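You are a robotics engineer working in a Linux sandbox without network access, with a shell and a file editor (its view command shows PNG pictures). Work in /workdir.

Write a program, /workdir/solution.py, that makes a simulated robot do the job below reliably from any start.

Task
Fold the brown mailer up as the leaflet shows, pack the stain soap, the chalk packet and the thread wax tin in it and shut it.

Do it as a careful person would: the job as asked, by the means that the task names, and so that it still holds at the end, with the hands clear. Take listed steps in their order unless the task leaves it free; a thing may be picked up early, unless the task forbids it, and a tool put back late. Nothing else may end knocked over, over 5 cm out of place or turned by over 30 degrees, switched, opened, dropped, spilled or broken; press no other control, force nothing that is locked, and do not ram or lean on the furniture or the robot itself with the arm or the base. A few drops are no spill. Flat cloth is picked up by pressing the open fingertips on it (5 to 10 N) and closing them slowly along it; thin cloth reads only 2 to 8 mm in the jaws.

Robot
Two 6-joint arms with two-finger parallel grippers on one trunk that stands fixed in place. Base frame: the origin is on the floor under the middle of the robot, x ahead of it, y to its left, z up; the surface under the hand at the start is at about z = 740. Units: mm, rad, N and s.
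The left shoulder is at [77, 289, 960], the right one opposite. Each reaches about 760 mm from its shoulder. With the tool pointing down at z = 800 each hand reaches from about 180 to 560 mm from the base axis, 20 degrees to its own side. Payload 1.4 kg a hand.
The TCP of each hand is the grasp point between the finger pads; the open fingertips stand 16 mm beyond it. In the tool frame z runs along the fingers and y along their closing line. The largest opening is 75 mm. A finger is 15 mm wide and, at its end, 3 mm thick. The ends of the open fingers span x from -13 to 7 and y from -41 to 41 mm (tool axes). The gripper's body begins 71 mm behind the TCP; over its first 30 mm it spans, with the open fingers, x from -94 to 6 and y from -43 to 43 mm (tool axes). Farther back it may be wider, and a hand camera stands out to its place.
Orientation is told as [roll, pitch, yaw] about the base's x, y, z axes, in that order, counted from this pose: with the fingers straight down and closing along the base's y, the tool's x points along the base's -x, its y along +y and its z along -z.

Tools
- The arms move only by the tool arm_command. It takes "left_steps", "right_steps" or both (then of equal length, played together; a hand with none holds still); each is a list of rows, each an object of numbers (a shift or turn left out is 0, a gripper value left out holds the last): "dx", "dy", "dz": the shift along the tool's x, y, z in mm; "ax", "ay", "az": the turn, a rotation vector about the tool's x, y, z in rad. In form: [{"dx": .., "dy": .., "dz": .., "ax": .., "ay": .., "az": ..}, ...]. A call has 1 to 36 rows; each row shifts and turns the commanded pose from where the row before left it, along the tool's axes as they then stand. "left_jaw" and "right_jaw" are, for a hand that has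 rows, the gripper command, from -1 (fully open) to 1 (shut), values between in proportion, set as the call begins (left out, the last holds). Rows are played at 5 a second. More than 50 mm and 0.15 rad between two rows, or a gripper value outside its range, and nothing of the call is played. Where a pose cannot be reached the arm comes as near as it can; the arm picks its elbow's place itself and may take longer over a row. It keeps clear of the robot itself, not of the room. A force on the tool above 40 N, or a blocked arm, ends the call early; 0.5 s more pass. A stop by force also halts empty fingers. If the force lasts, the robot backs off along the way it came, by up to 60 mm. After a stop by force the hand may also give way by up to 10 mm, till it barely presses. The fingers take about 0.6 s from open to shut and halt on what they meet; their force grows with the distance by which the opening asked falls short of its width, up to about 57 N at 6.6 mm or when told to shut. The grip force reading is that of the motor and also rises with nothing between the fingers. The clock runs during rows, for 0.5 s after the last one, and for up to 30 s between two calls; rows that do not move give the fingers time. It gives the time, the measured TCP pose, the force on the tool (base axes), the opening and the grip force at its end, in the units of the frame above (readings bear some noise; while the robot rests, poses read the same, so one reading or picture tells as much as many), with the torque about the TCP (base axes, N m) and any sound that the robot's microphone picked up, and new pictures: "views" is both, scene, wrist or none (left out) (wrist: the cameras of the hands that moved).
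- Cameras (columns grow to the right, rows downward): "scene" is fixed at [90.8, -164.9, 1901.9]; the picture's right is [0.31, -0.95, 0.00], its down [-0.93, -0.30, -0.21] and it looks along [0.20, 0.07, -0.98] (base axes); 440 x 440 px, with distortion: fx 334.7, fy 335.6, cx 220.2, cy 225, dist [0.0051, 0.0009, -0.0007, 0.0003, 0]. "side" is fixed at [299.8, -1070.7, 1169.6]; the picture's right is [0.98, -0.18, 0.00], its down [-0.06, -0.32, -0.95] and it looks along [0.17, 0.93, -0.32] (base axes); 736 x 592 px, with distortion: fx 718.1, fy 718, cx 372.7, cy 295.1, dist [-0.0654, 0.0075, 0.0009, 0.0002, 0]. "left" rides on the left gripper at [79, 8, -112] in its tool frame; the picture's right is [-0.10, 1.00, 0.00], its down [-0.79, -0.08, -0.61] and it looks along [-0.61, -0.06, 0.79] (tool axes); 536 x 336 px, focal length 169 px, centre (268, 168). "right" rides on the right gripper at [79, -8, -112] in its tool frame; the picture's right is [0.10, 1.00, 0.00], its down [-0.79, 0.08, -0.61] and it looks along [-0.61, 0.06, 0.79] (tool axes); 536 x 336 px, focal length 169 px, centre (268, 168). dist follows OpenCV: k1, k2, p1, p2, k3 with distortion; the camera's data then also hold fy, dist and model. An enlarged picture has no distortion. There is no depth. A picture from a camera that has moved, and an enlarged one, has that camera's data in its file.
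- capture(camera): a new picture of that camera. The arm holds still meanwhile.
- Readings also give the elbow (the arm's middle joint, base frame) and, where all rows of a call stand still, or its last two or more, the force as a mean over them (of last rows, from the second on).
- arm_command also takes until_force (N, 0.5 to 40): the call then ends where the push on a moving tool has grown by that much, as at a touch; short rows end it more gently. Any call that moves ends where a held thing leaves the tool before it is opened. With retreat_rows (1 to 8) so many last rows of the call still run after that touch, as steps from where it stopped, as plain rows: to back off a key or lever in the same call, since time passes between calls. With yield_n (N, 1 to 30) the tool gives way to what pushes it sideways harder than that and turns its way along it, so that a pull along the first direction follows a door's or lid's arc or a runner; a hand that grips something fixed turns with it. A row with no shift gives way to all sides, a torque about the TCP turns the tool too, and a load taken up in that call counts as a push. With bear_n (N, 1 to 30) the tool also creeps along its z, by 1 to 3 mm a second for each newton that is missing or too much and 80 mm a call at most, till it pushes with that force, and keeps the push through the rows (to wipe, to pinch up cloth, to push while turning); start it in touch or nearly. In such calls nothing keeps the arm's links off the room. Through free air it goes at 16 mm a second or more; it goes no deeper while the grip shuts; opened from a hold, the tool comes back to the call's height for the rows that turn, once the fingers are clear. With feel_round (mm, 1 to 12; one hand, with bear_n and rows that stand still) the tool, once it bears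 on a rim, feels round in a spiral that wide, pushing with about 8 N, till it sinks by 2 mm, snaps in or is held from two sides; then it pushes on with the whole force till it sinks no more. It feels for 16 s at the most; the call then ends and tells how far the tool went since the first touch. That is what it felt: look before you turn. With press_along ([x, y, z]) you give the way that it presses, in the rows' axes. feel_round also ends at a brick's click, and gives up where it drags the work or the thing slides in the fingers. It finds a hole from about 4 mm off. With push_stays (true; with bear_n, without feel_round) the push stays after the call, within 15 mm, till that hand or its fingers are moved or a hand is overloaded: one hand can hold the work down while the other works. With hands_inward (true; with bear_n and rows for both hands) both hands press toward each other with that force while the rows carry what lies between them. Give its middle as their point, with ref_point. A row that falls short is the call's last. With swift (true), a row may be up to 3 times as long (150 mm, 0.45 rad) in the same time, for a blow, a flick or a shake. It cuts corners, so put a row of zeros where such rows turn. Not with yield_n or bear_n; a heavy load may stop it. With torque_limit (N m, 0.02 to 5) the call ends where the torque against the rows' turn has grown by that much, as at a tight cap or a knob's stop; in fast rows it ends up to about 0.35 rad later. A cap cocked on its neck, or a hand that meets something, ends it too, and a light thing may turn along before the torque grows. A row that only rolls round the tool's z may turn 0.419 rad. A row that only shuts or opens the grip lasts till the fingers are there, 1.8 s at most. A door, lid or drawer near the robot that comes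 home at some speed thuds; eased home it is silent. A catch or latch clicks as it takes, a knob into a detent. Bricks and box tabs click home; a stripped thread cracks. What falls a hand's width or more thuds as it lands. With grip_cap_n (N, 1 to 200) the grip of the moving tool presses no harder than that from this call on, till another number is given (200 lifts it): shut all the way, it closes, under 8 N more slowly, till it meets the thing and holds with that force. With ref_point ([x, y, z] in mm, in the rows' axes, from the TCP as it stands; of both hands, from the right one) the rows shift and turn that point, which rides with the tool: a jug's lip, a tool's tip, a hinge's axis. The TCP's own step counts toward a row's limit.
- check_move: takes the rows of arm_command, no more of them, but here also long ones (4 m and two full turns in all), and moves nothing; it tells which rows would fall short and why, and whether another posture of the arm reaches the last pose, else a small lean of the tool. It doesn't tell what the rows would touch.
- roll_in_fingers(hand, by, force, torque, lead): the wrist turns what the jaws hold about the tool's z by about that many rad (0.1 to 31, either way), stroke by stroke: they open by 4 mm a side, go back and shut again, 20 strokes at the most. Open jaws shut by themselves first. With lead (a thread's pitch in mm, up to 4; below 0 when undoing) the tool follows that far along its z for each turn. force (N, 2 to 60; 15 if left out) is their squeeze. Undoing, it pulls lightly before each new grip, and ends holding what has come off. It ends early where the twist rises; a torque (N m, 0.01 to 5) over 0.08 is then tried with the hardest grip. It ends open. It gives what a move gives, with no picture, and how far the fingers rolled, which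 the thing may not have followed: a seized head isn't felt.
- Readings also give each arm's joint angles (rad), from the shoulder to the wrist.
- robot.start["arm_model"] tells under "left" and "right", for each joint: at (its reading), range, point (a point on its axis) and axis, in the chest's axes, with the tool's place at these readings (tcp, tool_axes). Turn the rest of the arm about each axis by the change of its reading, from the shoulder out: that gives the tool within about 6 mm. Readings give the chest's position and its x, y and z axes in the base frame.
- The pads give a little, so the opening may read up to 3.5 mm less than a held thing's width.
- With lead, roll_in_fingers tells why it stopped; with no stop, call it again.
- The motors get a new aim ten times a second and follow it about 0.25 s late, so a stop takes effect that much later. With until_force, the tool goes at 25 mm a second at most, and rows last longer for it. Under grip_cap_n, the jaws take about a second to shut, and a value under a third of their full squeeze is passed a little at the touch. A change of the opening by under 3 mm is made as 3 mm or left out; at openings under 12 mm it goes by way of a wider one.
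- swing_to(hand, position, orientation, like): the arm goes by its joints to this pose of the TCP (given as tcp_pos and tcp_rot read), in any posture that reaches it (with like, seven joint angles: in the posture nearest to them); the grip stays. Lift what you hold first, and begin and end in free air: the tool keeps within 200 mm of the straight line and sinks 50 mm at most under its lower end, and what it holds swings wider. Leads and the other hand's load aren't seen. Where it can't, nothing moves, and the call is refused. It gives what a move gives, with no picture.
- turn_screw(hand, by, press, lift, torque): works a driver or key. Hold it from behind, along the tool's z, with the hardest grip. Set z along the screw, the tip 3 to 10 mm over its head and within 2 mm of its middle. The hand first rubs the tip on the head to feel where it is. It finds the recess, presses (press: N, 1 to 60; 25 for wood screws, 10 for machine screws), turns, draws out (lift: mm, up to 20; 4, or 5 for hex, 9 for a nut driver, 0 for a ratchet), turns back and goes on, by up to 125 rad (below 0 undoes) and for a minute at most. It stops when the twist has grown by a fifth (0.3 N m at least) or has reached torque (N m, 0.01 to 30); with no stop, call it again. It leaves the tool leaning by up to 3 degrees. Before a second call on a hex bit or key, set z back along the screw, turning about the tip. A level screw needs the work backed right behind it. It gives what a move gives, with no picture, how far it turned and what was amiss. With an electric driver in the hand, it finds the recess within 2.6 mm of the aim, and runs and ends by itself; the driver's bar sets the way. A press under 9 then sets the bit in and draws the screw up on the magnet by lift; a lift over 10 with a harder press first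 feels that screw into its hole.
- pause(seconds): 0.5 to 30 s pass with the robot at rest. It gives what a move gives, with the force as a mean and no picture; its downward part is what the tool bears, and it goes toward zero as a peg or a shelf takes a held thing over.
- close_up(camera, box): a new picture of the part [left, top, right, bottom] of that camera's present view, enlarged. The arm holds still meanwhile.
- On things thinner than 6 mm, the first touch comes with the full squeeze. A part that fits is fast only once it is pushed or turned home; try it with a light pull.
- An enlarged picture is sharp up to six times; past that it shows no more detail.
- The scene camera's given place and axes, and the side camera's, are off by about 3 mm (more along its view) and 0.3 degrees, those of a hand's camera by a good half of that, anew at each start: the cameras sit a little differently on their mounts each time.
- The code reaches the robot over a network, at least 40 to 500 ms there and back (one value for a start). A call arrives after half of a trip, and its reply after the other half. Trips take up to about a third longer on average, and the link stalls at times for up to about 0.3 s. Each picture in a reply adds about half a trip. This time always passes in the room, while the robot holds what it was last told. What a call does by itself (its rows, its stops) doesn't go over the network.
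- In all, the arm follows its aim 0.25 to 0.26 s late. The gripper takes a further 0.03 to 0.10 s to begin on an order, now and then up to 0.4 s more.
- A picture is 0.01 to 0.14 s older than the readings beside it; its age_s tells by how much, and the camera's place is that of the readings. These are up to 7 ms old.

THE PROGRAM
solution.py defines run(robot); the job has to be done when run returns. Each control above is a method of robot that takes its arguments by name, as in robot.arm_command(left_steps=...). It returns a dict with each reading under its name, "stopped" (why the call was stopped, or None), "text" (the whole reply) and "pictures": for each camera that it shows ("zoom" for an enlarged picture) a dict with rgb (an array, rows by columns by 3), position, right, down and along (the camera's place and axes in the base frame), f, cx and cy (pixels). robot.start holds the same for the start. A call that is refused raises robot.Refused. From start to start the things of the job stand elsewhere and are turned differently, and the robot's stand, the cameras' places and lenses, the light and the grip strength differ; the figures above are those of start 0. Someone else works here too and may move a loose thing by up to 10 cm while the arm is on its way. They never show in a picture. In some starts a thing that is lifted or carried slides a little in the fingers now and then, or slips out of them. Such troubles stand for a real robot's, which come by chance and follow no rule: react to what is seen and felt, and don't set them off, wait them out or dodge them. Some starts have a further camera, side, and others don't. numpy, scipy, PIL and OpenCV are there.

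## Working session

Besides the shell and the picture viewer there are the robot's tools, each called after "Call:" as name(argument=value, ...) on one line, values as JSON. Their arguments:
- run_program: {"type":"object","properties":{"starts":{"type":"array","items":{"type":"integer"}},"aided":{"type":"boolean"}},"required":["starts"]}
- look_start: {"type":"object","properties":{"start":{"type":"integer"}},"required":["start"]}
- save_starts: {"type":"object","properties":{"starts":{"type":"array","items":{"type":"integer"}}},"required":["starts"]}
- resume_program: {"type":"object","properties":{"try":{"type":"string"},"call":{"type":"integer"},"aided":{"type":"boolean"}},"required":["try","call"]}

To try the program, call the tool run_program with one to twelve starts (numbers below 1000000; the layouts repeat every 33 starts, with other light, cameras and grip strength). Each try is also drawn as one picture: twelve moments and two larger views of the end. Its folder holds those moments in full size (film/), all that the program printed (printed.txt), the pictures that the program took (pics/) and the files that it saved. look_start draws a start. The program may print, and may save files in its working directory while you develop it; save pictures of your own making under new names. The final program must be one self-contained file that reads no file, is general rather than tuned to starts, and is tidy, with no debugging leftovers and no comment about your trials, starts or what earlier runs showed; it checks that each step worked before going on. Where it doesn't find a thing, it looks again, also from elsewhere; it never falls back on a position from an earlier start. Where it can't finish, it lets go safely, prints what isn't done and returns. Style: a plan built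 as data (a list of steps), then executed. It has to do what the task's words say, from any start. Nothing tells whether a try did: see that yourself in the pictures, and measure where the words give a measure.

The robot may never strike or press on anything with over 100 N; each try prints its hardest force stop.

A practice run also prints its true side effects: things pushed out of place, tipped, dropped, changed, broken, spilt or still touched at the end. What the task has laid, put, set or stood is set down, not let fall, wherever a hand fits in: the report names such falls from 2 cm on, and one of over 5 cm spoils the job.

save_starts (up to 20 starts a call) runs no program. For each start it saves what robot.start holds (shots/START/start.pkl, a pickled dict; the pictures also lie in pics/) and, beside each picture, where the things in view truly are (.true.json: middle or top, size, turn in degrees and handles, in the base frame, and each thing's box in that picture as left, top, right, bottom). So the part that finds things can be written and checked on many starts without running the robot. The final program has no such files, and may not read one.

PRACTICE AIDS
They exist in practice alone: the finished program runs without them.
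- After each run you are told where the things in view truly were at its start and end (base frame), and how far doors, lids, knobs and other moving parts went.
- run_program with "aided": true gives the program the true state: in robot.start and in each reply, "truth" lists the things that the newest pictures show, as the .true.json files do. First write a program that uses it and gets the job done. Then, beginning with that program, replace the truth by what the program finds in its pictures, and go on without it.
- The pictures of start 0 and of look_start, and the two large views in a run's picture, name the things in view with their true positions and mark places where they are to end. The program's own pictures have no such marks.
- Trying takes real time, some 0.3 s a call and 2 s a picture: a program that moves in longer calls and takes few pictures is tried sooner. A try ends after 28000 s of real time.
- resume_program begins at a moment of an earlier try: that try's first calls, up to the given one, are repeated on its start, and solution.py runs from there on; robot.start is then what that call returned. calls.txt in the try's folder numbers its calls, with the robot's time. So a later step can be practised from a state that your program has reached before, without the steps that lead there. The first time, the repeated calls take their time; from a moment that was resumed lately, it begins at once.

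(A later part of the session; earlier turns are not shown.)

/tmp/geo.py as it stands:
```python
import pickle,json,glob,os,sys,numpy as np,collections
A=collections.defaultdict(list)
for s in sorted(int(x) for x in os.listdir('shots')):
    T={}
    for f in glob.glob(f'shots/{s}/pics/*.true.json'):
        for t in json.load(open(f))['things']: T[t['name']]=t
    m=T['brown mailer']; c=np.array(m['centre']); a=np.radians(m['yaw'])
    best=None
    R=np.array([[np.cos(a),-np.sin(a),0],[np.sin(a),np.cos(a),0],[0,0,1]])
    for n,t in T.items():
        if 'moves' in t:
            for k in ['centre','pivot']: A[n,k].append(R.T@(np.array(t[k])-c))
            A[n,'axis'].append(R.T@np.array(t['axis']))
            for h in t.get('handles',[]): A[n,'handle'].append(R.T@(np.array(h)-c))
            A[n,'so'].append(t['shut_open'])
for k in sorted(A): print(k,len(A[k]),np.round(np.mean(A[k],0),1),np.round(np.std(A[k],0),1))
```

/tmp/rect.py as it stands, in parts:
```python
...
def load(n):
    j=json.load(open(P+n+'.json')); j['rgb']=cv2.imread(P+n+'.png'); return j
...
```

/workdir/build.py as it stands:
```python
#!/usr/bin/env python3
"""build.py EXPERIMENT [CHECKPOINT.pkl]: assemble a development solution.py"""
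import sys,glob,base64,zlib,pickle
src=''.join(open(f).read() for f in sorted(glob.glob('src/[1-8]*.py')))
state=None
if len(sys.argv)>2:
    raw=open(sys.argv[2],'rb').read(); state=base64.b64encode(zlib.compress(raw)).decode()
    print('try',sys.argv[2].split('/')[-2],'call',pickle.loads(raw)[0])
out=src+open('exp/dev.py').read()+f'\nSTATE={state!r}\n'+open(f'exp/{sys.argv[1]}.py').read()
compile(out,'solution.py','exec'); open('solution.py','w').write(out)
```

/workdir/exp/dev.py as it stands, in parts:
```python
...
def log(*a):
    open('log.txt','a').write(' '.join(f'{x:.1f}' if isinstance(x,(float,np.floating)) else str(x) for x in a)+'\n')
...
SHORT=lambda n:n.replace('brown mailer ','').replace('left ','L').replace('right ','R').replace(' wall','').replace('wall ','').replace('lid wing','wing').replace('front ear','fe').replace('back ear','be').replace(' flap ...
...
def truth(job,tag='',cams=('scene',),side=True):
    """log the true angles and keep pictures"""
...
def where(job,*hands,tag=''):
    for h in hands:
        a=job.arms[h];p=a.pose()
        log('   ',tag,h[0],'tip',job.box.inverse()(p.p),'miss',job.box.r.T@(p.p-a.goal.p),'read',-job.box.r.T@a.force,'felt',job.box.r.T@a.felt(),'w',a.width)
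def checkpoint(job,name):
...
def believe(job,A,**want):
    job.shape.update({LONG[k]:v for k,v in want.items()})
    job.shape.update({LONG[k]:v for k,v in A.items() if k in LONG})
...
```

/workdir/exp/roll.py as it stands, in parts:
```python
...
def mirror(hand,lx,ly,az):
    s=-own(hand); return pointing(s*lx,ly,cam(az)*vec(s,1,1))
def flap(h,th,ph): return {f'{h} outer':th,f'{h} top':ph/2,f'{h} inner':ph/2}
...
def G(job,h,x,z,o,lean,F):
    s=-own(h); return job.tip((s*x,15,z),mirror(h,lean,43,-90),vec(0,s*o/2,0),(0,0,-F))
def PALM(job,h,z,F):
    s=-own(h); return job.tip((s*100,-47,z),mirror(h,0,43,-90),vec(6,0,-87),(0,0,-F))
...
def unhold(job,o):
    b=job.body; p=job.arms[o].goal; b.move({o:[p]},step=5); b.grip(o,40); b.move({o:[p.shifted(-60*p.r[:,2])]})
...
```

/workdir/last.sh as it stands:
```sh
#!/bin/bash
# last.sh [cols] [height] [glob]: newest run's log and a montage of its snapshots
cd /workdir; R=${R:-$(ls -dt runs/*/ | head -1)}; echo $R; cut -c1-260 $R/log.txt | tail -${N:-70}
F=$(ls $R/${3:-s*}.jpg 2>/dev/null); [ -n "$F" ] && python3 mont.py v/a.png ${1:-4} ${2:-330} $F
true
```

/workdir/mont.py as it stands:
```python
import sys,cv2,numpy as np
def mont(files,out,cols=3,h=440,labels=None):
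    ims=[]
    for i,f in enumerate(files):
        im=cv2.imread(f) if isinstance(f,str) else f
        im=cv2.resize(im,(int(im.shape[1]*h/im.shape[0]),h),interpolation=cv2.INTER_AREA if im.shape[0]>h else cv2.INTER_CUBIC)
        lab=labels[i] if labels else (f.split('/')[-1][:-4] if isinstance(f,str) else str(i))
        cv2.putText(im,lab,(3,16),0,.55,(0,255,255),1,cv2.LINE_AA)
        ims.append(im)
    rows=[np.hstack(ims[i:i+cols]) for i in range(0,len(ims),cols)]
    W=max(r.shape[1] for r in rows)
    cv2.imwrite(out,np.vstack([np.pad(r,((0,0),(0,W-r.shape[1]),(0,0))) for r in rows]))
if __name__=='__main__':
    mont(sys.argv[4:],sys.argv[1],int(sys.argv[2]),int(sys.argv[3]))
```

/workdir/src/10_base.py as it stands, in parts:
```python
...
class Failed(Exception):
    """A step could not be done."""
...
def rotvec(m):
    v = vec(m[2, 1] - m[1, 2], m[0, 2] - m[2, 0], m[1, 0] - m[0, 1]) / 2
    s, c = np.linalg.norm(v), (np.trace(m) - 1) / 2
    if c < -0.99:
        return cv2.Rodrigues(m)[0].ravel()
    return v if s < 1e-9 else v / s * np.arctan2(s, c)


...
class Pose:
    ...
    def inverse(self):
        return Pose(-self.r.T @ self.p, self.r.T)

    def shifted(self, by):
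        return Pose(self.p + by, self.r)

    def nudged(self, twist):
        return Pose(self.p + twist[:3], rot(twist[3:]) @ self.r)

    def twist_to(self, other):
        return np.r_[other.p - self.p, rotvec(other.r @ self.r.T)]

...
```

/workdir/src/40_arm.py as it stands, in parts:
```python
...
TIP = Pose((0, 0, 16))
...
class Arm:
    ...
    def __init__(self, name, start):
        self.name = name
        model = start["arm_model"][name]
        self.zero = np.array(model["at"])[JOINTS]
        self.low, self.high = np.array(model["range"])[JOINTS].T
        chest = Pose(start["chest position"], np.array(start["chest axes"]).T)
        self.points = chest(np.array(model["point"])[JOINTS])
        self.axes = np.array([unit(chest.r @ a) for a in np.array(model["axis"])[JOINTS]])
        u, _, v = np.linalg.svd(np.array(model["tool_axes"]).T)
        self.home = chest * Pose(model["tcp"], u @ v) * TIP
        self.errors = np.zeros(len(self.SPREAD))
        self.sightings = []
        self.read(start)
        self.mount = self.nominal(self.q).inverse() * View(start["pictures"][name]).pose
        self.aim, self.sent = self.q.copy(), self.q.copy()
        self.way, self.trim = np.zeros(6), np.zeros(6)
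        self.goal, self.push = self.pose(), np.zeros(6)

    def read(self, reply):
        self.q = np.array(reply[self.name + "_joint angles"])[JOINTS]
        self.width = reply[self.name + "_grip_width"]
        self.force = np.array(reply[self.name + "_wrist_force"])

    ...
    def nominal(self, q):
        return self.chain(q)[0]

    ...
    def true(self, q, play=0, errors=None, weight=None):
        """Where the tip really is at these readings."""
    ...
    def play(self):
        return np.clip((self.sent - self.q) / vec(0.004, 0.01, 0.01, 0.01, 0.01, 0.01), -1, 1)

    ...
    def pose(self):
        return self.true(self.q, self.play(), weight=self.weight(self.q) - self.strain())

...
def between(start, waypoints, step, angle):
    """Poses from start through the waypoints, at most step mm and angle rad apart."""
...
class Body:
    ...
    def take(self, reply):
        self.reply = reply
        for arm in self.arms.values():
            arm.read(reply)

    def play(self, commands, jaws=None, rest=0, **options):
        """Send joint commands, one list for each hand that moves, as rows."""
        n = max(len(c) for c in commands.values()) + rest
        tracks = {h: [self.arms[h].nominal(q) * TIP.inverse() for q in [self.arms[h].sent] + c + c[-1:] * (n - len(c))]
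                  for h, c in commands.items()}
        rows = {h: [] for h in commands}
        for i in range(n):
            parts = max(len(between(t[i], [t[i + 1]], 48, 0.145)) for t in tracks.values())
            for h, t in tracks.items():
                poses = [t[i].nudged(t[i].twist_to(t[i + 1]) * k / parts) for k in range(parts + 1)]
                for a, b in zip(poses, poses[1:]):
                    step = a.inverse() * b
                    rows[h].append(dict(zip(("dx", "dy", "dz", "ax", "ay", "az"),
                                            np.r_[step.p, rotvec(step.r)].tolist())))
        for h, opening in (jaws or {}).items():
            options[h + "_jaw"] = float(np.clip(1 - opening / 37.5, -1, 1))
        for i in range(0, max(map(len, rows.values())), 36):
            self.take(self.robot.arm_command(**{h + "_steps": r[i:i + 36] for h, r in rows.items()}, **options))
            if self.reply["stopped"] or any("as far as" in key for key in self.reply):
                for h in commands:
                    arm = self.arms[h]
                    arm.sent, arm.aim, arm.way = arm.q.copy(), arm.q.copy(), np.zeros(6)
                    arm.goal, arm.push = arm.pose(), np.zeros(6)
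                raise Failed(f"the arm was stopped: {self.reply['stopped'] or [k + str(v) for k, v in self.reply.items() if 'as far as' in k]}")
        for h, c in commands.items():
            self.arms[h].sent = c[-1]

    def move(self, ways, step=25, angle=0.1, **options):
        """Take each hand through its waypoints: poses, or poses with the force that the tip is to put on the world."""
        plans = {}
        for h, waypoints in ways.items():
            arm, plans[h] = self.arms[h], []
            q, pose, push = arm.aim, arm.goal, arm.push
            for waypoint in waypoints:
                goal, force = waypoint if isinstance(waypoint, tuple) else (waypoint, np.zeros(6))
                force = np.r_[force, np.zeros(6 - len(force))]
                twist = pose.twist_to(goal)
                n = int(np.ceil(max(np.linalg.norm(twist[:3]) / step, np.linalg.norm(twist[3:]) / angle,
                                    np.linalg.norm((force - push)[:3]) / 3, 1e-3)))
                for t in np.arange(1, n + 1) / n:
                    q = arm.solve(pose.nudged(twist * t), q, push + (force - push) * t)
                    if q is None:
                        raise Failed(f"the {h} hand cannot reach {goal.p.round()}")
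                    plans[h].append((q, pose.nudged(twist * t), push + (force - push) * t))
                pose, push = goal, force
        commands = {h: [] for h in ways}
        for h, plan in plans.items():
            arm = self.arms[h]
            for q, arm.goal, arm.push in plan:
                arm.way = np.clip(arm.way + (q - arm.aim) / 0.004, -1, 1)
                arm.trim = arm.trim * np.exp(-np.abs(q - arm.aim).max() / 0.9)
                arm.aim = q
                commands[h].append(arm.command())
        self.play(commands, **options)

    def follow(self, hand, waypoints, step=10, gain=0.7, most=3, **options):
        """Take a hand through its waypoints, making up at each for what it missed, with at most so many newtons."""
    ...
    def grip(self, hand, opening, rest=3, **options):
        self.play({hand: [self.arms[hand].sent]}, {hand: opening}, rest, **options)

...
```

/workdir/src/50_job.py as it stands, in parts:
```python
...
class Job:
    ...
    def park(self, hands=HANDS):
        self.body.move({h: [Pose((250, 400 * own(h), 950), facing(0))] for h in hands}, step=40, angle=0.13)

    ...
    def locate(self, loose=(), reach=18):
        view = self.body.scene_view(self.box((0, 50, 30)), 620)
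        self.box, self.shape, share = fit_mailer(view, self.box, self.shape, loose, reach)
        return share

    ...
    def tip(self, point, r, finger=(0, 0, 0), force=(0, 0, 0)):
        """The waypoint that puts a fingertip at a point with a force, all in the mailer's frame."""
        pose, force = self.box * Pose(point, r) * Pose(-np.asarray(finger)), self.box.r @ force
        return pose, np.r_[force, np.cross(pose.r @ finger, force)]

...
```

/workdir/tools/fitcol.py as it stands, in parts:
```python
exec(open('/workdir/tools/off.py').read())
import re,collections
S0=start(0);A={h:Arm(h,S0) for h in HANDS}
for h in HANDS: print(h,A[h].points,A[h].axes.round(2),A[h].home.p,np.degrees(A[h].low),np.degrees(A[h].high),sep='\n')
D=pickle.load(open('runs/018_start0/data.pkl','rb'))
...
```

Call:
resume_program(try="051_start14", call=304, aided=true)

```text
start 14: the program ran to its end; ended at 668 s after 64 calls; force stops 0; side effects: order box front is still touched; order box left side is still touched; order box left inner is still touched; picture: runs/052_start14/film.png
truly, at the start (base frame, mm): brown mailer middle [464.0, -52.0, 741.0], turned 4.0 degrees; stain soap middle [251.0, 278.0, 749.0], turned -108.0 degrees; brown mailer inside top [464.0, -48.0, 743.0], turned 4.0 degrees; chalk packet middle [346.0, 364.0, 748.0], turned -63.0 degrees; thread wax tin middle [315.0, -324.0, 748.0], turned 17.0 degrees; brown mailer left lid wing middle [334.0, 131.0, 741.0], turned to 0.0 degrees (shut 90.0, open 0.0); brown mailer left front ear middle [343.0, -154.0, 741.0], turned to -0.0 degrees (shut 90.0, open 0.0); brown mailer left back ear middle [331.0, 35.0, 741.0], turned to 0.0 degrees (shut 90.0, open 0.0); brown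 mailer left wall top middle [288.0, -63.0, 741.0], turned to 0.0 degrees (shut 90.0, open 0.0); brown mailer left outer wall middle [326.0, -60.0, 741.0], turned to 0.0 degrees (shut 90.0, open 0.0); brown mailer left inner wall middle [251.0, -65.0, 741.0], turned to 0.0 degrees (shut 90.0, open 0.0); brown mailer lid middle [452.0, 138.0, 741.0], turned to -0.0 degrees (shut 90.0, open 0.0); brown mailer tuck flap middle [446.0, 229.0, 741.0], turned to -0.0 degrees (shut 90.0, open 0.0); brown mailer back wall middle [458.0, 44.0, 741.0], turned to -0.0 degrees (shut 90.0, open 0.0); brown mailer front wall middle [470.0, -147.0, 741.0], turned to 0.0 degrees (shut 90.0, open 0.0); brown mailer right lid wing middle [570.0, 146.0, 741.0], turned to 0.0 degrees (shut 90.0, open 0.0)
truly, at the end (base frame, mm): brown mailer middle [416.0, -5.0, 741.0], turned -89.0 degrees; stain soap middle [251.0, 278.0, 749.0], turned -108.0 degrees; brown mailer inside top [420.0, -5.0, 743.0], turned -89.0 degrees; chalk packet middle [346.0, 364.0, 748.0], turned -63.0 degrees; thread wax tin middle [315.0, -324.0, 748.0], turned 17.0 degrees; brown mailer left outer wall middle [415.0, 99.0, 776.0], turned to 89.2 degrees (shut 90.0, open 0.0); brown mailer left inner wall middle [415.0, 82.0, 777.0], turned to 63.7 degrees (shut 90.0, open 0.0); brown mailer left wall top middle [415.0, 96.0, 810.0], turned to 98.2 degrees (shut 90.0, open 0.0); brown mailer left front ear middle [380.0, 95.0, 776.0], turned to 89.5 degrees (shut 90.0, open 0.0); brown mailer left back ear middle [450.0, 96.0, 776.0], turned to 89.5 degrees (shut 90.0, open 0.0); brown mailer right front ear middle [382.0, -105.0, 776.0], turned to 89.5 degrees (shut 90.0, open 0.0); brown mailer front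 wall middle [353.0, -5.0, 776.0], turned to 87.8 degrees (shut 90.0, open 0.0); brown mailer right wall top middle [417.0, -105.0, 811.0], turned to 89.9 degrees (shut 90.0, open 0.0); brown mailer right inner wall middle [417.0, -101.0, 777.0], turned to 89.5 degrees (shut 90.0, open 0.0); brown mailer right outer wall middle [417.0, -108.0, 776.0], turned to 89.6 degrees (shut 90.0, open 0.0); brown mailer right back ear middle [452.0, -104.0, 776.0], turned to 89.5 degrees (shut 90.0, open 0.0)
truly, parts that move: brown mailer left lid wing turns from 90 (shut) to 0 (open) degrees: 0 at the start, 0 to 0 on the way, 0 at the end; brown mailer left front ear turns from 90 (shut) to 0 (open) degrees: -0 at the start, -0 to 90 on the way, 89.5 at the end; brown mailer left back ear turns from 90 (shut) to 0 (open) degrees: 0 at the start, 0 to 90 on the way, 89.5 at the end; brown mailer left wall top turns from 90 (shut) to 0 (open) degrees: 0 at the start, 0 to 99.6 on the way, 98.2 at the end; brown mailer left outer wall turns from 90 (shut) to 0 (open) degrees: 0 at the start, 0 to 90.3 on the way, 89.2 at the end; brown mailer left inner wall turns from 90 (shut) to 0 (open) degrees: 0 at the start, -0.1 to 63.7 on the way, 63.7 at the end; brown mailer lid turns from 90 (shut) to 0 (open) degrees: -0 at the start, -6.9 to -0 on the way, -6.7 at the end; brown mailer tuck flap turns from 90 (shut) to 0 (open) degrees: -0 at the start, -0.8 to -0 on the way, -0.8 at the end
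```

```bash
cd /workdir; ./last.sh 6 280
```

```text
runs/052_start14/
[307] F18: front=86 back=84 Lfe=84 Rfe=90 Lbe=79 Rbe=90 Router=90 Rtop=78 Rinner=102 lid=-6 | ? Ltop,Linner,Lwing,tuck | ([414.0, -5.0, 741.0], -89.0, 0)
     r tip [100.1  26.5  23.4] miss [ 0.1  9.8 10. ] read [ -0.8   2.7 -24.2] felt [ -0.6   2.2 -15.2] w 9.5
   note 308 ['heard: click, click']
[309] F26: front=87 back=88 Lfe=84 Rfe=90 Lbe=79 Rbe=90 Router=90 Rtop=86 Rinner=94 lid=-6 | ? Ltop,Linner,Lwing,tuck | ([414.0, -4.0, 741.0], -89.0, 0)
     r tip [103.1  23.   17. ] miss [3.1 6.3 3.6] read [ -0.7   1.1 -27.3] felt [ -0.2   1.6 -18.4] w 9.5
[311] F30: front=87 back=88 Lfe=84 Rfe=90 Lbe=79 Rbe=90 Router=90 Rtop=91 Rinner=90 lid=-6 | ? Ltop,Linner,Lwing,tuck | ([414.0, -4.0, 741.0], -89.0, 0)
     r tip [103.1  23.1  16.8] miss [3.1 6.4 3.3] read [  0.1   0.9 -31.2] felt [  0.    1.5 -20.4] w 9.5
[313] F33: front=87 back=88 Lfe=84 Rfe=90 Lbe=79 Rbe=90 Router=90 Rtop=91 Rinner=90 lid=-6 | ? Ltop,Linner,Lwing,tuck | ([414.0, -4.0, 741.0], -89.0, 0)
     r tip [102.9  23.6  17. ] miss [2.9 6.9 3.5] read [ -0.6   1.3 -34.5] felt [  0.1   1.6 -22. ] w 9.7
[318] open: front=87 back=88 Lfe=84 Rfe=90 Lbe=79 Rbe=90 Router=90 Rtop=90 Rinner=89 lid=-7 | ? Ltop,Linner,Lwing,tuck | ([414.0, -5.0, 742.0], -89.0, 0)
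[325] parked: front=88 back=88 Lfe=84 Rfe=90 Lbe=79 Ltop=1 Router=90 Rtop=90 Rinner=89 lid=-8 | ? Rbe,tuck | ([414.0, -5.0, 741.0], -89.0, 0)
0.7 [410.7  -5.2 740. ] -88.9
checkpoint right at call 326
  land [-252.2   -9.4    0.5] catch [-253.2   -9.3    0.7] felt [ 6.7 -0.5 -5.8]
    misses (3 0 3) (2 0 1) (0 -0 0)
[340] lift: front=88 back=88 Lfe=84 Rfe=90 Lbe=79 Rbe=90 Louter=7 Ltop=44 Linner=14 Router=90 Rtop=90 Rinner=90 | ? lid,Lwing,Rwing,tuck | ([415.0, -5.0, 742.0], -89.0, 0)
     l tip [-185.2   -8.3   76.2] miss [ 4.1 -0.3 -5.5] read [3.  0.1 1.3] felt [ 2.6 -0.6 -1.2] w 40.7
[342] gap: front=88 back=88 Lfe=84 Rfe=90 Rbe=90 Ltop=19 Router=90 Rtop=90 Rinner=90 | ? Lbe,lid,Lwing,Rwing,tuck | ([415.0, -5.0, 742.0], -89.0, 0)
checkpoint gap at call 342
    misses (-4 -1 2) (1 -3 1) (3 0 3) (2 1 1) (1 -0 -1) (-2 -4 -0) (1 -2 -0) (-0 -2 -1) (2 -2 3)
[354] up: front=88 back=88 Rfe=90 Lbe=90 Louter=90 Ltop=36 Linner=7 Router=90 Rtop=90 Rinner=90 lid=-7 | ? Lfe,Rbe,Rwing,tuck | ([416.0, -5.0, 742.0], -89.0, 0)
     l tip [-62.9  10.3 119.5] miss [ 2.  -1.7  2.8] read [ 1.5 -0.5 -3.3] felt [ 1.5  2.1 -2.2] w 0.0
    misses (-4 3 1) (-3 3 0) (-3 -4 -6)
[361] z74: front=88 back=88 Lfe=90 Rfe=90 Lbe=90 Louter=90 Ltop=89 Linner=11 Router=90 Rtop=90 Rinner=90 lid=-6 | ? Rbe,Rwing,tuck | ([416.0, -4.0, 742.0], -89.0, 0)
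    misses (0 -6 -3)
[363] z59: front=88 back=88 Lfe=90 Rfe=90 Lbe=90 Rbe=90 Louter=90 Ltop=99 Linner=14 Router=90 Rtop=90 Rinner=90 | ? lid,Lwing,Rwing,tuck | ([416.0, -4.0, 742.0], -89.0, 0)
    misses (2 -4 0)
[365] z47: front=88 back=88 Lfe=90 Rfe=90 Lbe=90 Rbe=90 Louter=90 Ltop=100 Linner=29 Router=90 Rtop=90 Rinner=90 | ? lid,Lwing,Rwing,tuck | ([416.0, -4.0, 741.0], -89.0, 0)
    misses (3 -3 0)
[367] z42: front=88 back=88 Lfe=90 Rfe=90 Lbe=90 Rbe=90 Louter=90 Ltop=100 Linner=46 Router=90 Rtop=90 Rinner=90 | ? lid,Lwing,Rwing,tuck | ([416.0, -4.0, 742.0], -89.0, 0)
     l tip [-87.   11.9  40.6] miss [ 2.9 -3.1  0.3] read [ 3.4  4.9 -4.2] felt [ 0.4  3.  -4.6] w 30.8
checkpoint z42 at call 367
Traceback (most recent call last):
  File "solution.py", line 857, in run
    try: experiment(job)
         ~~~~~~~~~~^^^^^
  File "solution.py", line 939, in experiment
    hold_wall(job,'left',88); start_flap(job,'left'); checkpoint(job,'gap'); roll(job,'left'); squeeze(job,'left'); checkpoint(job,'left')
                                                                                               ~~~~~~~^^^^^^^^^^^^
  File "solution.py", line 898, in squeeze
    b.grip(h,20); b.move({h:[G(job,h,85,41,20,0,0)]}); truth(job,'o20',side=False)
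    ~~~~~~^^^^^^
  File "solution.py", line 580, in grip
    self.play({hand: [self.arms[hand].sent]}, {hand: opening}, rest, **options)
    ~~~~~~~~~^^^^^^^^^^^^^^^^^^^^^^^^^^^^^^^^^^^^^^^^^^^^^^^^^^^^^^^^^^^^^^^^^^
  File "solution.py", line 537, in play
    raise Failed(f"the arm was stopped: {self.reply['stopped'] or [k + str(v) for k, v in self.reply.items() if 'as far as' in k]}")
<run_path>.Failed: the arm was stopped: stopped in row 3 (left hand): the held thing left the tool; the commanded pose is now the measured one
```

```bash
cd /workdir; python3 - <<'EOF'
p='src/40_arm.py'; s=open(p).read()
a=s.index('    def play(self, commands'); b=s.index('    def move(self')
new='''    def play(self, commands, jaws=None, rest=0, **options):
        """Send joint commands, one list for each hand that moves, as rows."""
        n = max(len(c) for c in commands.values()) + rest
        commands = {h: c + c[-1:] * (n - len(c)) for h, c in commands.items()}
        tracks = {h: [self.arms[h].nominal(q) * TIP.inverse() for q in [self.arms[h].sent] + c] for h, c in commands.items()}
        rows, sources = {h: [] for h in commands}, []
        for i in range(n):
            parts = max(len(between(t[i], [t[i + 1]], 48, 0.145)) for t in tracks.values())
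            sources += [i] * parts
            for h, t in tracks.items():
                poses = [t[i].nudged(t[i].twist_to(t[i + 1]) * k / parts) for k in range(parts + 1)]
                for a, b in zip(poses, poses[1:]):
                    step = a.inverse() * b
                    rows[h].append(dict(zip(("dx", "dy", "dz", "ax", "ay", "az"),
                                            np.r_[step.p, rotvec(step.r)].tolist())))
        grips = {h + "_jaw": float(np.clip(1 - opening / 37.5, -1, 1)) for h, opening in (jaws or {}).items()}
        for i in range(0, len(sources), 36):
            self.take(self.robot.arm_command(**{h + "_steps": r[i:i + 36] for h, r in rows.items()}, **grips, **options))
            short = [key for key in self.reply if "as far as" in key]
            if self.reply["stopped"] or short:
                for h in commands:
                    self.arms[h].sent = self.arms[h].q.copy()
                let_go = re.search(r"row (\\d+).*held thing left", self.reply["stopped"] or "")
                if let_go:
                    done = sources[min(i + int(let_go[1]), len(sources)) - 1]
                    return self.play({h: c[done:] for h, c in commands.items()}, jaws, 1, **options)
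                for h in commands:
                    self.arms[h].stand()
                raise Failed(f"an arm was stopped: {self.reply['stopped'] or short}")
        for h, c in commands.items():
            self.arms[h].sent = c[-1]

'''
s=s[:a]+new+s[b:]
s=s.replace('''        self.aim, self.sent = self.q.copy(), self.q.copy()
        self.way, self.trim = np.zeros(6), np.zeros(6)
        self.goal, self.push = self.pose(), np.zeros(6)
''','''        self.stand()

    def stand(self):
        """Take the arm as it stands for what it is told."""
        self.aim, self.sent = self.q.copy(), self.q.copy()
        self.way, self.trim, self.push = np.zeros((3, 6))
        self.goal = self.pose()
''')
open(p,'w').write(s)
p='src/10_base.py'; s=open(p).read(); s='import re\n\n'+s; open(p,'w').write(s)
EOF
cat exp/roll.py > exp/tab.py; cat >> exp/tab.py <<'EOF'
def experiment(job):
    b=job.body; h='left'
    b.grip(h,44)
    b.follow(h,[G(job,h,64,32,44,-4,2),G(job,h,63,22,44,-2,2)]); truth(job,'low',side=False); where(job,h,'right')
    b.grip(h,30); b.move({h:[G(job,h,76,21,30,0,0)]}); truth(job,'o30',side=False); where(job,h); checkpoint(job,'o30')
    b.grip(h,0,rest=5,grip_cap_n=200); truth(job,'shut',side=False); where(job,h); log(b.reply[h+'_grip_force'])
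    w=job.arms[h].width
    for lean in (-8,-16,8,16):
        if job.arms[h].width<11: break
        b.move({h:[G(job,h,105-w,21,w,lean,0)]},rest=2); truth(job,f'lean{lean}',side=False); where(job,h); w=job.arms[h].width
    checkpoint(job,'shut')
EOF
./build.py tab runs/052_start14/ck_z42.pkl
```

```text
try 052_start14 call 367
```

Call:
resume_program(try="052_start14", call=367, aided=true)

```text
start 14: the program ran to its end; ended at 682 s after 9 calls; force stops 0; side effects: order box front is still touched; order box left side is still touched; order box left inner is still touched; picture: runs/053_start14/film.png
truly, at the start (base frame, mm): brown mailer middle [464.0, -52.0, 741.0], turned 4.0 degrees; stain soap middle [251.0, 278.0, 749.0], turned -108.0 degrees; brown mailer inside top [464.0, -48.0, 743.0], turned 4.0 degrees; chalk packet middle [346.0, 364.0, 748.0], turned -63.0 degrees; thread wax tin middle [315.0, -324.0, 748.0], turned 17.0 degrees; brown mailer left lid wing middle [334.0, 131.0, 741.0], turned to 0.0 degrees (shut 90.0, open 0.0); brown mailer left front ear middle [343.0, -154.0, 741.0], turned to -0.0 degrees (shut 90.0, open 0.0); brown mailer left back ear middle [331.0, 35.0, 741.0], turned to 0.0 degrees (shut 90.0, open 0.0); brown mailer left wall top middle [288.0, -63.0, 741.0], turned to 0.0 degrees (shut 90.0, open 0.0); brown mailer left outer wall middle [326.0, -60.0, 741.0], turned to 0.0 degrees (shut 90.0, open 0.0); brown mailer left inner wall middle [251.0, -65.0, 741.0], turned to 0.0 degrees (shut 90.0, open 0.0); brown mailer lid middle [452.0, 138.0, 741.0], turned to -0.0 degrees (shut 90.0, open 0.0); brown mailer tuck flap middle [446.0, 229.0, 741.0], turned to -0.0 degrees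 (shut 90.0, open 0.0); brown mailer back wall middle [458.0, 44.0, 741.0], turned to -0.0 degrees (shut 90.0, open 0.0); brown mailer front wall middle [470.0, -147.0, 741.0], turned to 0.0 degrees (shut 90.0, open 0.0); brown mailer right lid wing middle [570.0, 146.0, 741.0], turned to 0.0 degrees (shut 90.0, open 0.0)
truly, at the end (base frame, mm): brown mailer middle [417.0, -5.0, 741.0], turned -90.0 degrees; stain soap middle [251.0, 278.0, 749.0], turned -108.0 degrees; brown mailer inside top [421.0, -5.0, 743.0], turned -90.0 degrees; chalk packet middle [346.0, 364.0, 748.0], turned -63.0 degrees; thread wax tin middle [315.0, -324.0, 748.0], turned 17.0 degrees; brown mailer left outer wall middle [416.0, 98.0, 776.0], turned to 90.3 degrees (shut 90.0, open 0.0); brown mailer left inner wall middle [416.0, 92.0, 779.0], turned to 108.1 degrees (shut 90.0, open 0.0); brown mailer left back ear middle [452.0, 95.0, 776.0], turned to 89.9 degrees (shut 90.0, open 0.0); brown mailer left wall top middle [416.0, 95.0, 812.0], turned to 72.1 degrees (shut 90.0, open 0.0); brown mailer left front ear middle [381.0, 95.0, 776.0], turned to 89.9 degrees (shut 90.0, open 0.0); brown mailer right front ear middle [382.0, -105.0, 776.0], turned to 89.5 degrees (shut 90.0, open 0.0); brown mailer front wall middle [354.0, -5.0, 776.0], turned to 87.5 degrees (shut 90.0, open 0.0); brown mailer right wall top middle [417.0, -105.0, 811.0], turned to 89.8 degrees (shut 90.0, open 0.0); brown mailer right inner wall middle [417.0, -101.0, 777.0], turned to 89.6 degrees (shut 90.0, open 0.0); brown mailer right outer wall middle [417.0, -108.0, 776.0], turned to 89.6 degrees (shut 90.0, open 0.0); brown mailer right back ear middle [453.0, -105.0, 776.0], turned to 89.5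 degrees (shut 90.0, open 0.0)
truly, parts that move: brown mailer left lid wing turns from 90 (shut) to 0 (open) degrees: 0 at the start, 0 to 0 on the way, 0 at the end; brown mailer left front ear turns from 90 (shut) to 0 (open) degrees: -0 at the start, -0 to 90 on the way, 89.9 at the end; brown mailer left back ear turns from 90 (shut) to 0 (open) degrees: 0 at the start, 0 to 90 on the way, 89.9 at the end; brown mailer left wall top turns from 90 (shut) to 0 (open) degrees: 0 at the start, 0 to 99.6 on the way, 72.1 at the end; brown mailer left outer wall turns from 90 (shut) to 0 (open) degrees: 0 at the start, 0 to 90.3 on the way, 90.3 at the end; brown mailer left inner wall turns from 90 (shut) to 0 (open) degrees: 0 at the start, -0.1 to 108.1 on the way, 108.1 at the end; brown mailer lid turns from 90 (shut) to 0 (open) degrees: -0 at the start, -6.9 to -0 on the way, -6.7 at the end; brown mailer tuck flap turns from 90 (shut) to 0 (open) degrees: -0 at the start, -0.8 to -0 on the way, -0.8 at the end
```

```bash
cd /workdir; ./last.sh 6 280
```

```text
runs/053_start14/
    misses (1 1 2) (3 2 1)
[371] low: front=88 back=88 Lfe=90 Rfe=90 Lbe=89 Louter=89 Ltop=98 Linner=48 Router=90 Rtop=90 Rinner=90 | ? Rbe,lid,Lwing,Rwing,tuck | ([416.0, -4.0, 742.0], -89.0, 0)
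     l tip [-81.8  16.8  22.7] miss [3.2 1.8 1.4] read [ 3.   3.1 -4.3] felt [-0.3  1.6 -2.8] w 43.9
     r tip [ 56.8 -62.4  43.4] miss [-1.2  0.6 -0.6] read [ -1.9   1.6 -24.5] felt [ -0.4   0.1 -20.9] w 2.3
[374] o30: front=88 back=88 Lfe=90 Rfe=90 Lbe=90 Louter=89 Ltop=98 Linner=60 Router=90 Rtop=90 Rinner=90 | ? Rbe,lid,Lwing,Rwing,tuck | ([416.0, -4.0, 742.0], -89.0, 0)
     l tip [-87.3  17.6  22. ] miss [3.7 2.6 1. ] read [ 2.2  2.5 -1.6] felt [-0.3  1.9 -2. ] w 30.2
checkpoint o30 at call 374
[376] shut: front=88 back=88 Lfe=90 Rfe=90 Lbe=90 Rbe=90 Louter=90 Ltop=72 Linner=108 Router=90 Rtop=90 Rinner=90 | ? lid,Lwing,Rwing,tuck | ([417.0, -5.0, 741.0], -90.0, 0)
     l tip [-99.5  20.   22.4] miss [-8.5  5.   1.4] read [ 2.8  2.1 -1.1] felt [ 1.4  3.2 -5. ] w 8.8
60.6
checkpoint shut at call 376
```

```bash
cd /workdir; cat exp/roll.py > exp/tab.py; cat >> exp/tab.py <<'EOF'
def experiment(job):
    b=job.body; h='left'
    b.move({h:[G(job,h,96,21,9,0,0)]}); b.grip(h,9,rest=5); truth(job,'o9',side=False); where(job,h)
    b.move({h:[PALM(job,h,73,10)]},step=6)
    for F in (18,26,30,33):
        b.move({h:[PALM(job,h,73,F)]},rest=2); truth(job,f'F{F}',side=False); where(job,h)
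        if np.linalg.norm(job.arms[h].force)>30: break
    b.move({h:[PALM(job,h,74,0)]},rest=1)
    b.grip(h,30); p=job.arms[h].goal; b.move({h:[p.shifted(30*Z),p.shifted(80*Z-30*p.r[:,2])]}); believe(job,truth(job,'open'),**{SHORT(k):v for k,v in flap(h,90,180).items()})
    unhold(job,'right')
    b.move({'left':[job.tip((-200,-40,170),mirror('left',-10,10,-90))],'right':[job.tip((200,-40,170),mirror('right',-10,10,-90))]},step=40,angle=.13)
    job.park(); believe(job,truth(job,'parked')); log(job.locate(),job.box.p,job.box.yaw); checkpoint(job,'tray')
EOF
./build.py tab runs/053_start14/ck_shut.pkl; cat tools/geo.py | head -40 | cut -c1-220; cat tools/off.py; python3 - <<'EOF'
import json,glob,numpy as np
for n in range(20):
    T={}
    for f in glob.glob(f'/workdir/shots/{n}/pics/*.true.json')+glob.glob(f'/workdir/shots/{n}/*.true.json'):
        d=json.load(open(f)); d=d if isinstance(d,list) else d.get('things',d.get('truth'))
        for t in d: T[t['name']]=t
    out=[]
    for k in ('stain soap','chalk packet','thread wax tin'):
        t=T.get(k)
        if not t: out.append('   --'); continue
        c=np.array(t['centre'][:2]); o=c-(60,300*np.sign(c[1])); az=np.degrees(np.arctan2(o[1],o[0]))
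        out.append(f"{k[:5]} ({c[0]:4.0f},{c[1]:4.0f}) r{np.linalg.norm(o):4.0f} rel{(t['yaw']-az+90)%180-90:4.0f} {t.get('size')}")
    print(n,' | '.join(out))
EOF
```

```text
try 053_start14 call 376
# offline geometry of the hands, for clearance checks and drawings
def _box(x,y,h,d=8):
    g=[np.linspace(a,b,max(2,int(abs(b-a)/d)+2)) for a,b in (x,y,h)]
    P=np.stack(np.meshgrid(*g,indexing='ij'),-1); m=np.ones(P.shape[:3],bool); m[1:-1,1:-1,1:-1]=False
    return P[m]*[1,1,-1]
def _cyl(a,b,r,d=9):
    a,b=np.array(a,float),np.array(b,float);w=unit(b-a);u=unit(np.cross(w,X if abs(w[0])<.9 else Y));v=np.cross(w,u)
    t=np.linspace(0,2*np.pi,max(6,int(6.28*r/d)),endpoint=False);ring=np.cos(t)[:,None]*u+np.sin(t)[:,None]*v
    return np.concatenate([a+(b-a)*s+ring*r for s in np.linspace(0,1,int(np.linalg.norm(b-a)/d)+2)]+[a+ring*r/2,b+ring*r/2])
def _finger():
    P=[]
    for h in list(np.arange(0,30,2.))+list(np.arange(30,76,4.)):
        lo=np.interp(h,[0,54,60,64,76],[-6,-55,-72,-94,-94]); t=np.interp(h,[0,22,70,76],[2.5,7,23,24])
        for x in np.linspace(lo,6,max(3,int((6-lo)/4))):
            P+=[(x,0,-h),(x,t*np.interp(x,[-94,-20,6],[.45,1,1]),-h)]
        for y in np.linspace(0,t,max(2,int(t/3)))[1:-1]: P+=[(6,y,-h)]
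    return np.array(P)
FINGER=_finger()
PLATE=np.concatenate([_box((-84,9),(-43,43),(87,105)),_box((-42,6),(-30,30),(76,87)),_box((-88,-67),(-20,20),(105,130)),_cyl((-44,0,-105),(-44,0,-212),29)])
def hand_points(arm,q,opening):
    tip,P,A=arm.chain(q); s=1 if arm.name=='left' else -1
    cam=np.concatenate([_cyl((-15,0,-143),(92,0,-143),7),_box((72,102),(-14+8*s,14+8*s),(120,152))])
    f=FINGER+[0,opening/2,0]
    w=tip((-44,0,-182)); out=A[4]*np.sign(A[4]@(P[4]-w)); out=-out if (P[4]-w)@(tip.p-P[0])*0<0 else out
    parts={'f+':tip(f),'f-':tip(f*[1,-1,1]),'body':tip(PLATE),'cam':tip(cam),
      'j5':_cyl(w+out*30,w+out*98,31),'j4':_cyl(P[3]-A[3]*38,P[3]+A[3]*38,34),'link':_cyl(P[3],w+out*65,26),'fore':_cyl(P[2]+(P[3]-P[2])*.3+np.cross(unit(P[3]-P[2]),A[3])*35*np.sign(np.cross(P[3]-P[2],A[3])[2]),P[3],34,1
    return parts
def panel_gap(name,pose,pts):
    d=pose.inverse()(pts); poly=np.array(PANELS[name][3],float); a=poly; b=np.roll(poly,-1,0); e=b-a
    w=d[:,None,:2]-a; t=np.clip((w*e).sum(-1)/(e*e).sum(-1),0,1); dist=np.linalg.norm(w-t[...,None]*e,axis=-1).min(1)
    y=d[:,1:2]; cross=((a[:,1]>y)!=(b[:,1]>y))&(d[:,0:1]<a[:,0]+(y-a[:,1])*e[:,0]/np.where(e[:,1]==0,1e-9,e[:,1]))
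    dist=np.where(cross.sum(1)%2==1,0,dist)
    return np.hypot(dist,np.maximum(np.abs(d[:,2]-1.5)-1.5,0))
def clearances(parts,box,angles,limit=15):
    out={}; poses=panel_poses(box,angles)
    for k,pts in parts.items():
        for n,p in poses.items():
            d=p.inverse()(pts); poly=np.array(PANELS[n][3]); m=(np.abs(d[:,2])<limit+3)&(d[:,:2]>poly.min(0)-limit).all(1)&(d[:,:2]<poly.max(0)+limit).all(1)
            if m.any():
                g=panel_gap(n,p,pts[m]).min()
import glob,pickle,sys
exec(''.join(open(f).read() for f in sorted(glob.glob('/workdir/src/[1-8]*.py'))))
np.set_printoptions(precision=1,suppress=True,linewidth=200)
def log(*a): print(*a)
def start(n): return pickle.load(open(f'/workdir/shots/{n}/start.pkl','rb'))
0 stain ( 239, 310) r 179 rel  36 [72.0, 46.0, 18.0] | chalk ( 567,  89) r 549 rel  23 [56.0, 50.0, 17.0] | threa ( 414,-346) r 357 rel  46 [52.0, 52.0, 17.0]
1 stain ( 240, 327) r 182 rel  62 [72.0, 46.0, 18.0] | chalk ( 497, 311) r 437 rel  45 [56.0, 50.0, 17.0] | threa ( 214,-458) r 221 rel -47 [52.0, 52.0, 17.0]
2 stain ( 437, 227) r 384 rel   3 [72.0, 46.0, 18.0] | chalk ( 579, 302) r 519 rel -78 [56.0, 50.0, 17.0] | threa ( 587,-401) r 537 rel -61 [52.0, 52.0, 17.0]
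3 stain ( 460, 206) r 411 rel -19 [72.0, 46.0, 18.0] | chalk ( 447, 302) r 387 rel  34 [56.0, 50.0, 17.0] | threa ( 330,-350) r 275 rel -75 [52.0, 52.0, 17.0]
4 stain ( 427, 324) r 368 rel  30 [72.0, 46.0, 18.0] | chalk ( 478, 156) r 442 rel  36 [56.0, 50.0, 17.0] | threa ( 558,-440) r 517 rel  50 [52.0, 52.0, 17.0]
5 stain ( 247, 310) r 187 rel -22 [72.0, 46.0, 18.0] | chalk ( 417, 389) r 368 rel  25 [56.0, 50.0, 17.0] | threa ( 329,-319) r 270 rel -86 [52.0, 52.0, 17.0]
6 stain ( 403, 330) r 344 rel  43 [72.0, 46.0, 18.0] | chalk ( 502, 390) r 451 rel -72 [56.0, 50.0, 17.0] | threa ( 458,-347) r 401 rel -32 [52.0, 52.0, 17.0]
7 stain ( 474, 332) r 415 rel  -3 [72.0, 46.0, 18.0] | chalk ( 742, 310) r 682 rel -51 [56.0, 50.0, 17.0] | threa ( 441,-304) r 381 rel  80 [52.0, 52.0, 17.0]
8 stain ( 312, 346) r 256 rel  83 [72.0, 46.0, 18.0] | chalk ( 407, 336) r 349 rel  83 [56.0, 50.0, 17.0] | threa ( 413,-359) r 358 rel -75 [52.0, 52.0, 17.0]
9 stain ( 492, 253) r 435 rel   7 [72.0, 46.0, 18.0] | chalk ( 386, 314) r 326 rel -17 [56.0, 50.0, 17.0] | threa ( 598,-419) r 551 rel -26 [52.0, 52.0, 17.0]
10 stain ( 274, 190) r 241 rel  80 [72.0, 46.0, 18.0] | chalk ( 461, 257) r 403 rel   4 [56.0, 50.0, 17.0] | threa ( 445,-458) r 416 rel  69 [52.0, 52.0, 17.0]
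11 stain ( 674, 365) r 617 rel  53 [72.0, 46.0, 18.0] | chalk ( 663, 255) r 605 rel -72 [56.0, 50.0, 17.0] | threa ( 617,-275) r 558 rel  86 [52.0, 52.0, 17.0]
12 stain ( 429, 141) r 402 rel -90 [72.0, 46.0, 18.0] | chalk ( 594, 304) r 534 rel -32 [56.0, 50.0, 17.0] | threa ( 523,-338) r 465 rel  -2 [52.0, 52.0, 17.0]
13 stain ( 492, 430) r 451 rel  49 [72.0, 46.0, 18.0] | chalk ( 411, 336) r 353 rel  67 [56.0, 50.0, 17.0] | threa ( 502,-341) r 444 rel  51 [52.0, 52.0, 17.0]
14 stain ( 251, 278) r 192 rel  79 [72.0, 46.0, 18.0] | chalk ( 346, 364) r 293 rel -76 [56.0, 50.0, 17.0] | threa ( 315,-324) r 256 rel  22 [52.0, 52.0, 17.0]
15 stain ( 411, 228) r 358 rel -62 [72.0, 46.0, 18.0] | chalk ( 438, 368) r 384 rel  88 [56.0, 50.0, 17.0] | threa ( 419,-490) r 406 rel   7 [52.0, 52.0, 17.0]
16 stain ( 265, 259) r 209 rel -30 [72.0, 46.0, 18.0] | chalk ( 455, 340) r 397 rel -16 [56.0, 50.0, 17.0] | threa ( 433,-374) r 380 rel -31 [52.0, 52.0, 17.0]
17 stain ( 641, 537) r 627 rel  70 [72.0, 46.0, 18.0] | chalk ( 556, 517) r 541 rel  18 [56.0, 50.0, 17.0] | threa ( 687,-256) r 629 rel  49 [52.0, 52.0, 17.0]
18 stain ( 490, 276) r 431 rel  54 [72.0, 46.0, 18.0] | chalk ( 321, 420) r 287 rel  49 [56.0, 50.0, 17.0] | threa ( 267,-390) r 226 rel  28 [52.0, 52.0, 17.0]
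19 stain ( 568, 381) r 514 rel  15 [72.0, 46.0, 18.0] | chalk ( 430, 423) r 390 rel -39 [56.0, 50.0, 17.0] | threa ( 271,-393) r 231 rel  58 [52.0, 52.0, 17.0]
```

Call:
resume_program(try="053_start14", call=376, aided=true)

```text
start 14: the program ran to its end; ended at 718 s after 23 calls; force stops 0; side effects: none; picture: runs/054_start14/film.png
truly, at the start (base frame, mm): brown mailer middle [464.0, -52.0, 741.0], turned 4.0 degrees; stain soap middle [251.0, 278.0, 749.0], turned -108.0 degrees; brown mailer inside top [464.0, -48.0, 743.0], turned 4.0 degrees; chalk packet middle [346.0, 364.0, 748.0], turned -63.0 degrees; thread wax tin middle [315.0, -324.0, 748.0], turned 17.0 degrees; brown mailer left lid wing middle [334.0, 131.0, 741.0], turned to 0.0 degrees (shut 90.0, open 0.0); brown mailer left front ear middle [343.0, -154.0, 741.0], turned to -0.0 degrees (shut 90.0, open 0.0); brown mailer left back ear middle [331.0, 35.0, 741.0], turned to 0.0 degrees (shut 90.0, open 0.0); brown mailer left wall top middle [288.0, -63.0, 741.0], turned to 0.0 degrees (shut 90.0, open 0.0); brown mailer left outer wall middle [326.0, -60.0, 741.0], turned to 0.0 degrees (shut 90.0, open 0.0); brown mailer left inner wall middle [251.0, -65.0, 741.0], turned to 0.0 degrees (shut 90.0, open 0.0); brown mailer lid middle [452.0, 138.0, 741.0], turned to -0.0 degrees (shut 90.0, open 0.0); brown mailer tuck flap middle [446.0, 229.0, 741.0], turned to -0.0 degrees (shut 90.0, open 0.0); brown mailer back wall middle [458.0, 44.0, 741.0], turned to -0.0 degrees (shut 90.0, open 0.0); brown mailer front wall middle [470.0, -147.0, 741.0], turned to 0.0 degrees (shut 90.0, open 0.0); brown mailer right lid wing middle [570.0, 146.0, 741.0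], turned to 0.0 degrees (shut 90.0, open 0.0)
truly, at the end (base frame, mm): brown mailer middle [417.0, -4.0, 741.0], turned -90.0 degrees; stain soap middle [251.0, 278.0, 749.0], turned -108.0 degrees; brown mailer inside top [421.0, -4.0, 743.0], turned -90.0 degrees; chalk packet middle [346.0, 364.0, 748.0], turned -63.0 degrees; thread wax tin middle [315.0, -324.0, 748.0], turned 17.0 degrees; brown mailer right wall top middle [417.0, -105.0, 811.0], turned to 89.6 degrees (shut 90.0, open 0.0); brown mailer right lid wing middle [487.0, -122.0, 870.0], turned to 0.0 degrees (shut 90.0, open 0.0); brown mailer left wall top middle [416.0, 96.0, 811.0], turned to 90.1 degrees (shut 90.0, open 0.0); brown mailer left lid wing middle [486.0, 114.0, 870.0], turned to 0.0 degrees (shut 90.0, open 0.0); brown mailer left front ear middle [382.0, 95.0, 775.0], turned to 89.5 degrees (shut 90.0, open 0.0); brown mailer right outer wall middle [417.0, -108.0, 776.0], turned to 89.6 degrees (shut 90.0, open 0.0); brown mailer right inner wall middle [417.0, -101.0, 777.0], turned to 89.8 degrees (shut 90.0, open 0.0); brown mailer left outer wall middle [416.0, 99.0, 776.0], turned to 89.6 degrees (shut 90.0, open 0.0); brown mailer left inner wall middle [416.0, 92.0, 777.0], turned to 89.3 degrees (shut 90.0, open 0.0); brown mailer front wall middle [355.0, -5.0, 776.0], turned to 88.9 degrees (shut 90.0, open 0.0)
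truly, parts that move: brown mailer left lid wing turns from 90 (shut) to 0 (open) degrees: 0 at the start, 0 to 0 on the way, 0 at the end; brown mailer left front ear turns from 90 (shut) to 0 (open) degrees: -0 at the start, -0 to 90 on the way, 89.5 at the end; brown mailer left back ear turns from 90 (shut) to 0 (open) degrees: 0 at the start, 0 to 89.5 on the way, 89.5 at the end; brown mailer left wall top turns from 90 (shut) to 0 (open) degrees: 0 at the start, 0 to 99.6 on the way, 90.1 at the end; brown mailer left outer wall turns from 90 (shut) to 0 (open) degrees: 0 at the start, 0 to 90.3 on the way, 89.6 at the end; brown mailer left inner wall turns from 90 (shut) to 0 (open) degrees: 0 at the start, 0 to 110 on the way, 89.3 at the end; brown mailer lid turns from 90 (shut) to 0 (open) degrees: -0 at the start, -6.2 to -0 on the way, -6.2 at the end; brown mailer tuck flap turns from 90 (shut) to 0 (open) degrees: -0 at the start, -0 to -0 on the way, -0 at the end
```

```bash
cd /workdir; ./last.sh 4 420 's00[4-9]*'
```

```text
runs/054_start14/
[379] o9: front=88 back=88 Lfe=90 Rfe=90 Louter=90 Ltop=69 Linner=110 Router=90 Rtop=90 Rinner=90 lid=-4 | ? Lbe,Rbe,Rwing,tuck | ([417.0, -5.0, 742.0], -90.0, 0)
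     l tip [-98.8  20.   22.5] miss [1.7 5.  1.5] read [ 0.4  0.4 -0.8] felt [ 0.   3.  -5.3] w 10.3
[382] F18: front=88 back=88 Lfe=90 Rfe=90 Louter=90 Ltop=82 Linner=98 Router=90 Rtop=90 Rinner=90 lid=-6 | ? Lbe,Rbe,Rwing,tuck | ([417.0, -5.0, 741.0], -90.0, 0)
     l tip [-98.9  22.1  22. ] miss [1.1 5.3 8.5] read [  0.6   5.5 -25.7] felt [  0.1   4.7 -16.9] w 10.1
[384] F26: front=88 back=89 Lfe=90 Rfe=90 Louter=90 Ltop=91 Linner=89 Router=90 Rtop=90 Rinner=90 lid=-6 | ? Lbe,Rbe,Rwing,tuck | ([417.0, -5.0, 741.0], -90.0, 0)
     l tip [-103.1   18.7   14.5] miss [-3.1  2.   1.1] read [  0.4   2.1 -27.8] felt [ -0.5   3.9 -20.1] w 9.5
[386] F30: front=88 back=89 Lfe=90 Rfe=90 Louter=90 Ltop=91 Linner=89 Router=90 Rtop=90 Rinner=90 lid=-6 | ? Lbe,Rbe,Rwing,tuck | ([417.0, -5.0, 741.0], -90.0, 0)
     l tip [-102.9   19.2   14.4] miss [-2.9  2.5  0.9] read [ -0.7   2.3 -31.2] felt [ -0.6   3.9 -22.1] w 9.5
[391] open: front=89 back=90 Lfe=90 Rfe=90 Lbe=90 Louter=90 Ltop=90 Linner=89 Router=90 Rtop=90 Rinner=90 lid=-6 | ? Rbe,Rwing,tuck | ([417.0, -5.0, 743.0], -90.0, 1)
[398] parked: front=89 Lfe=90 Rfe=90 Louter=90 Ltop=90 Linner=89 Router=90 Rtop=90 Rinner=90 | ? back,Lbe,Rbe,lid,tuck | ([417.0, -4.0, 741.0], -90.0, 0)
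0.7 [413.4  -5.1 740. ] -89.5
checkpoint tray at call 399
```

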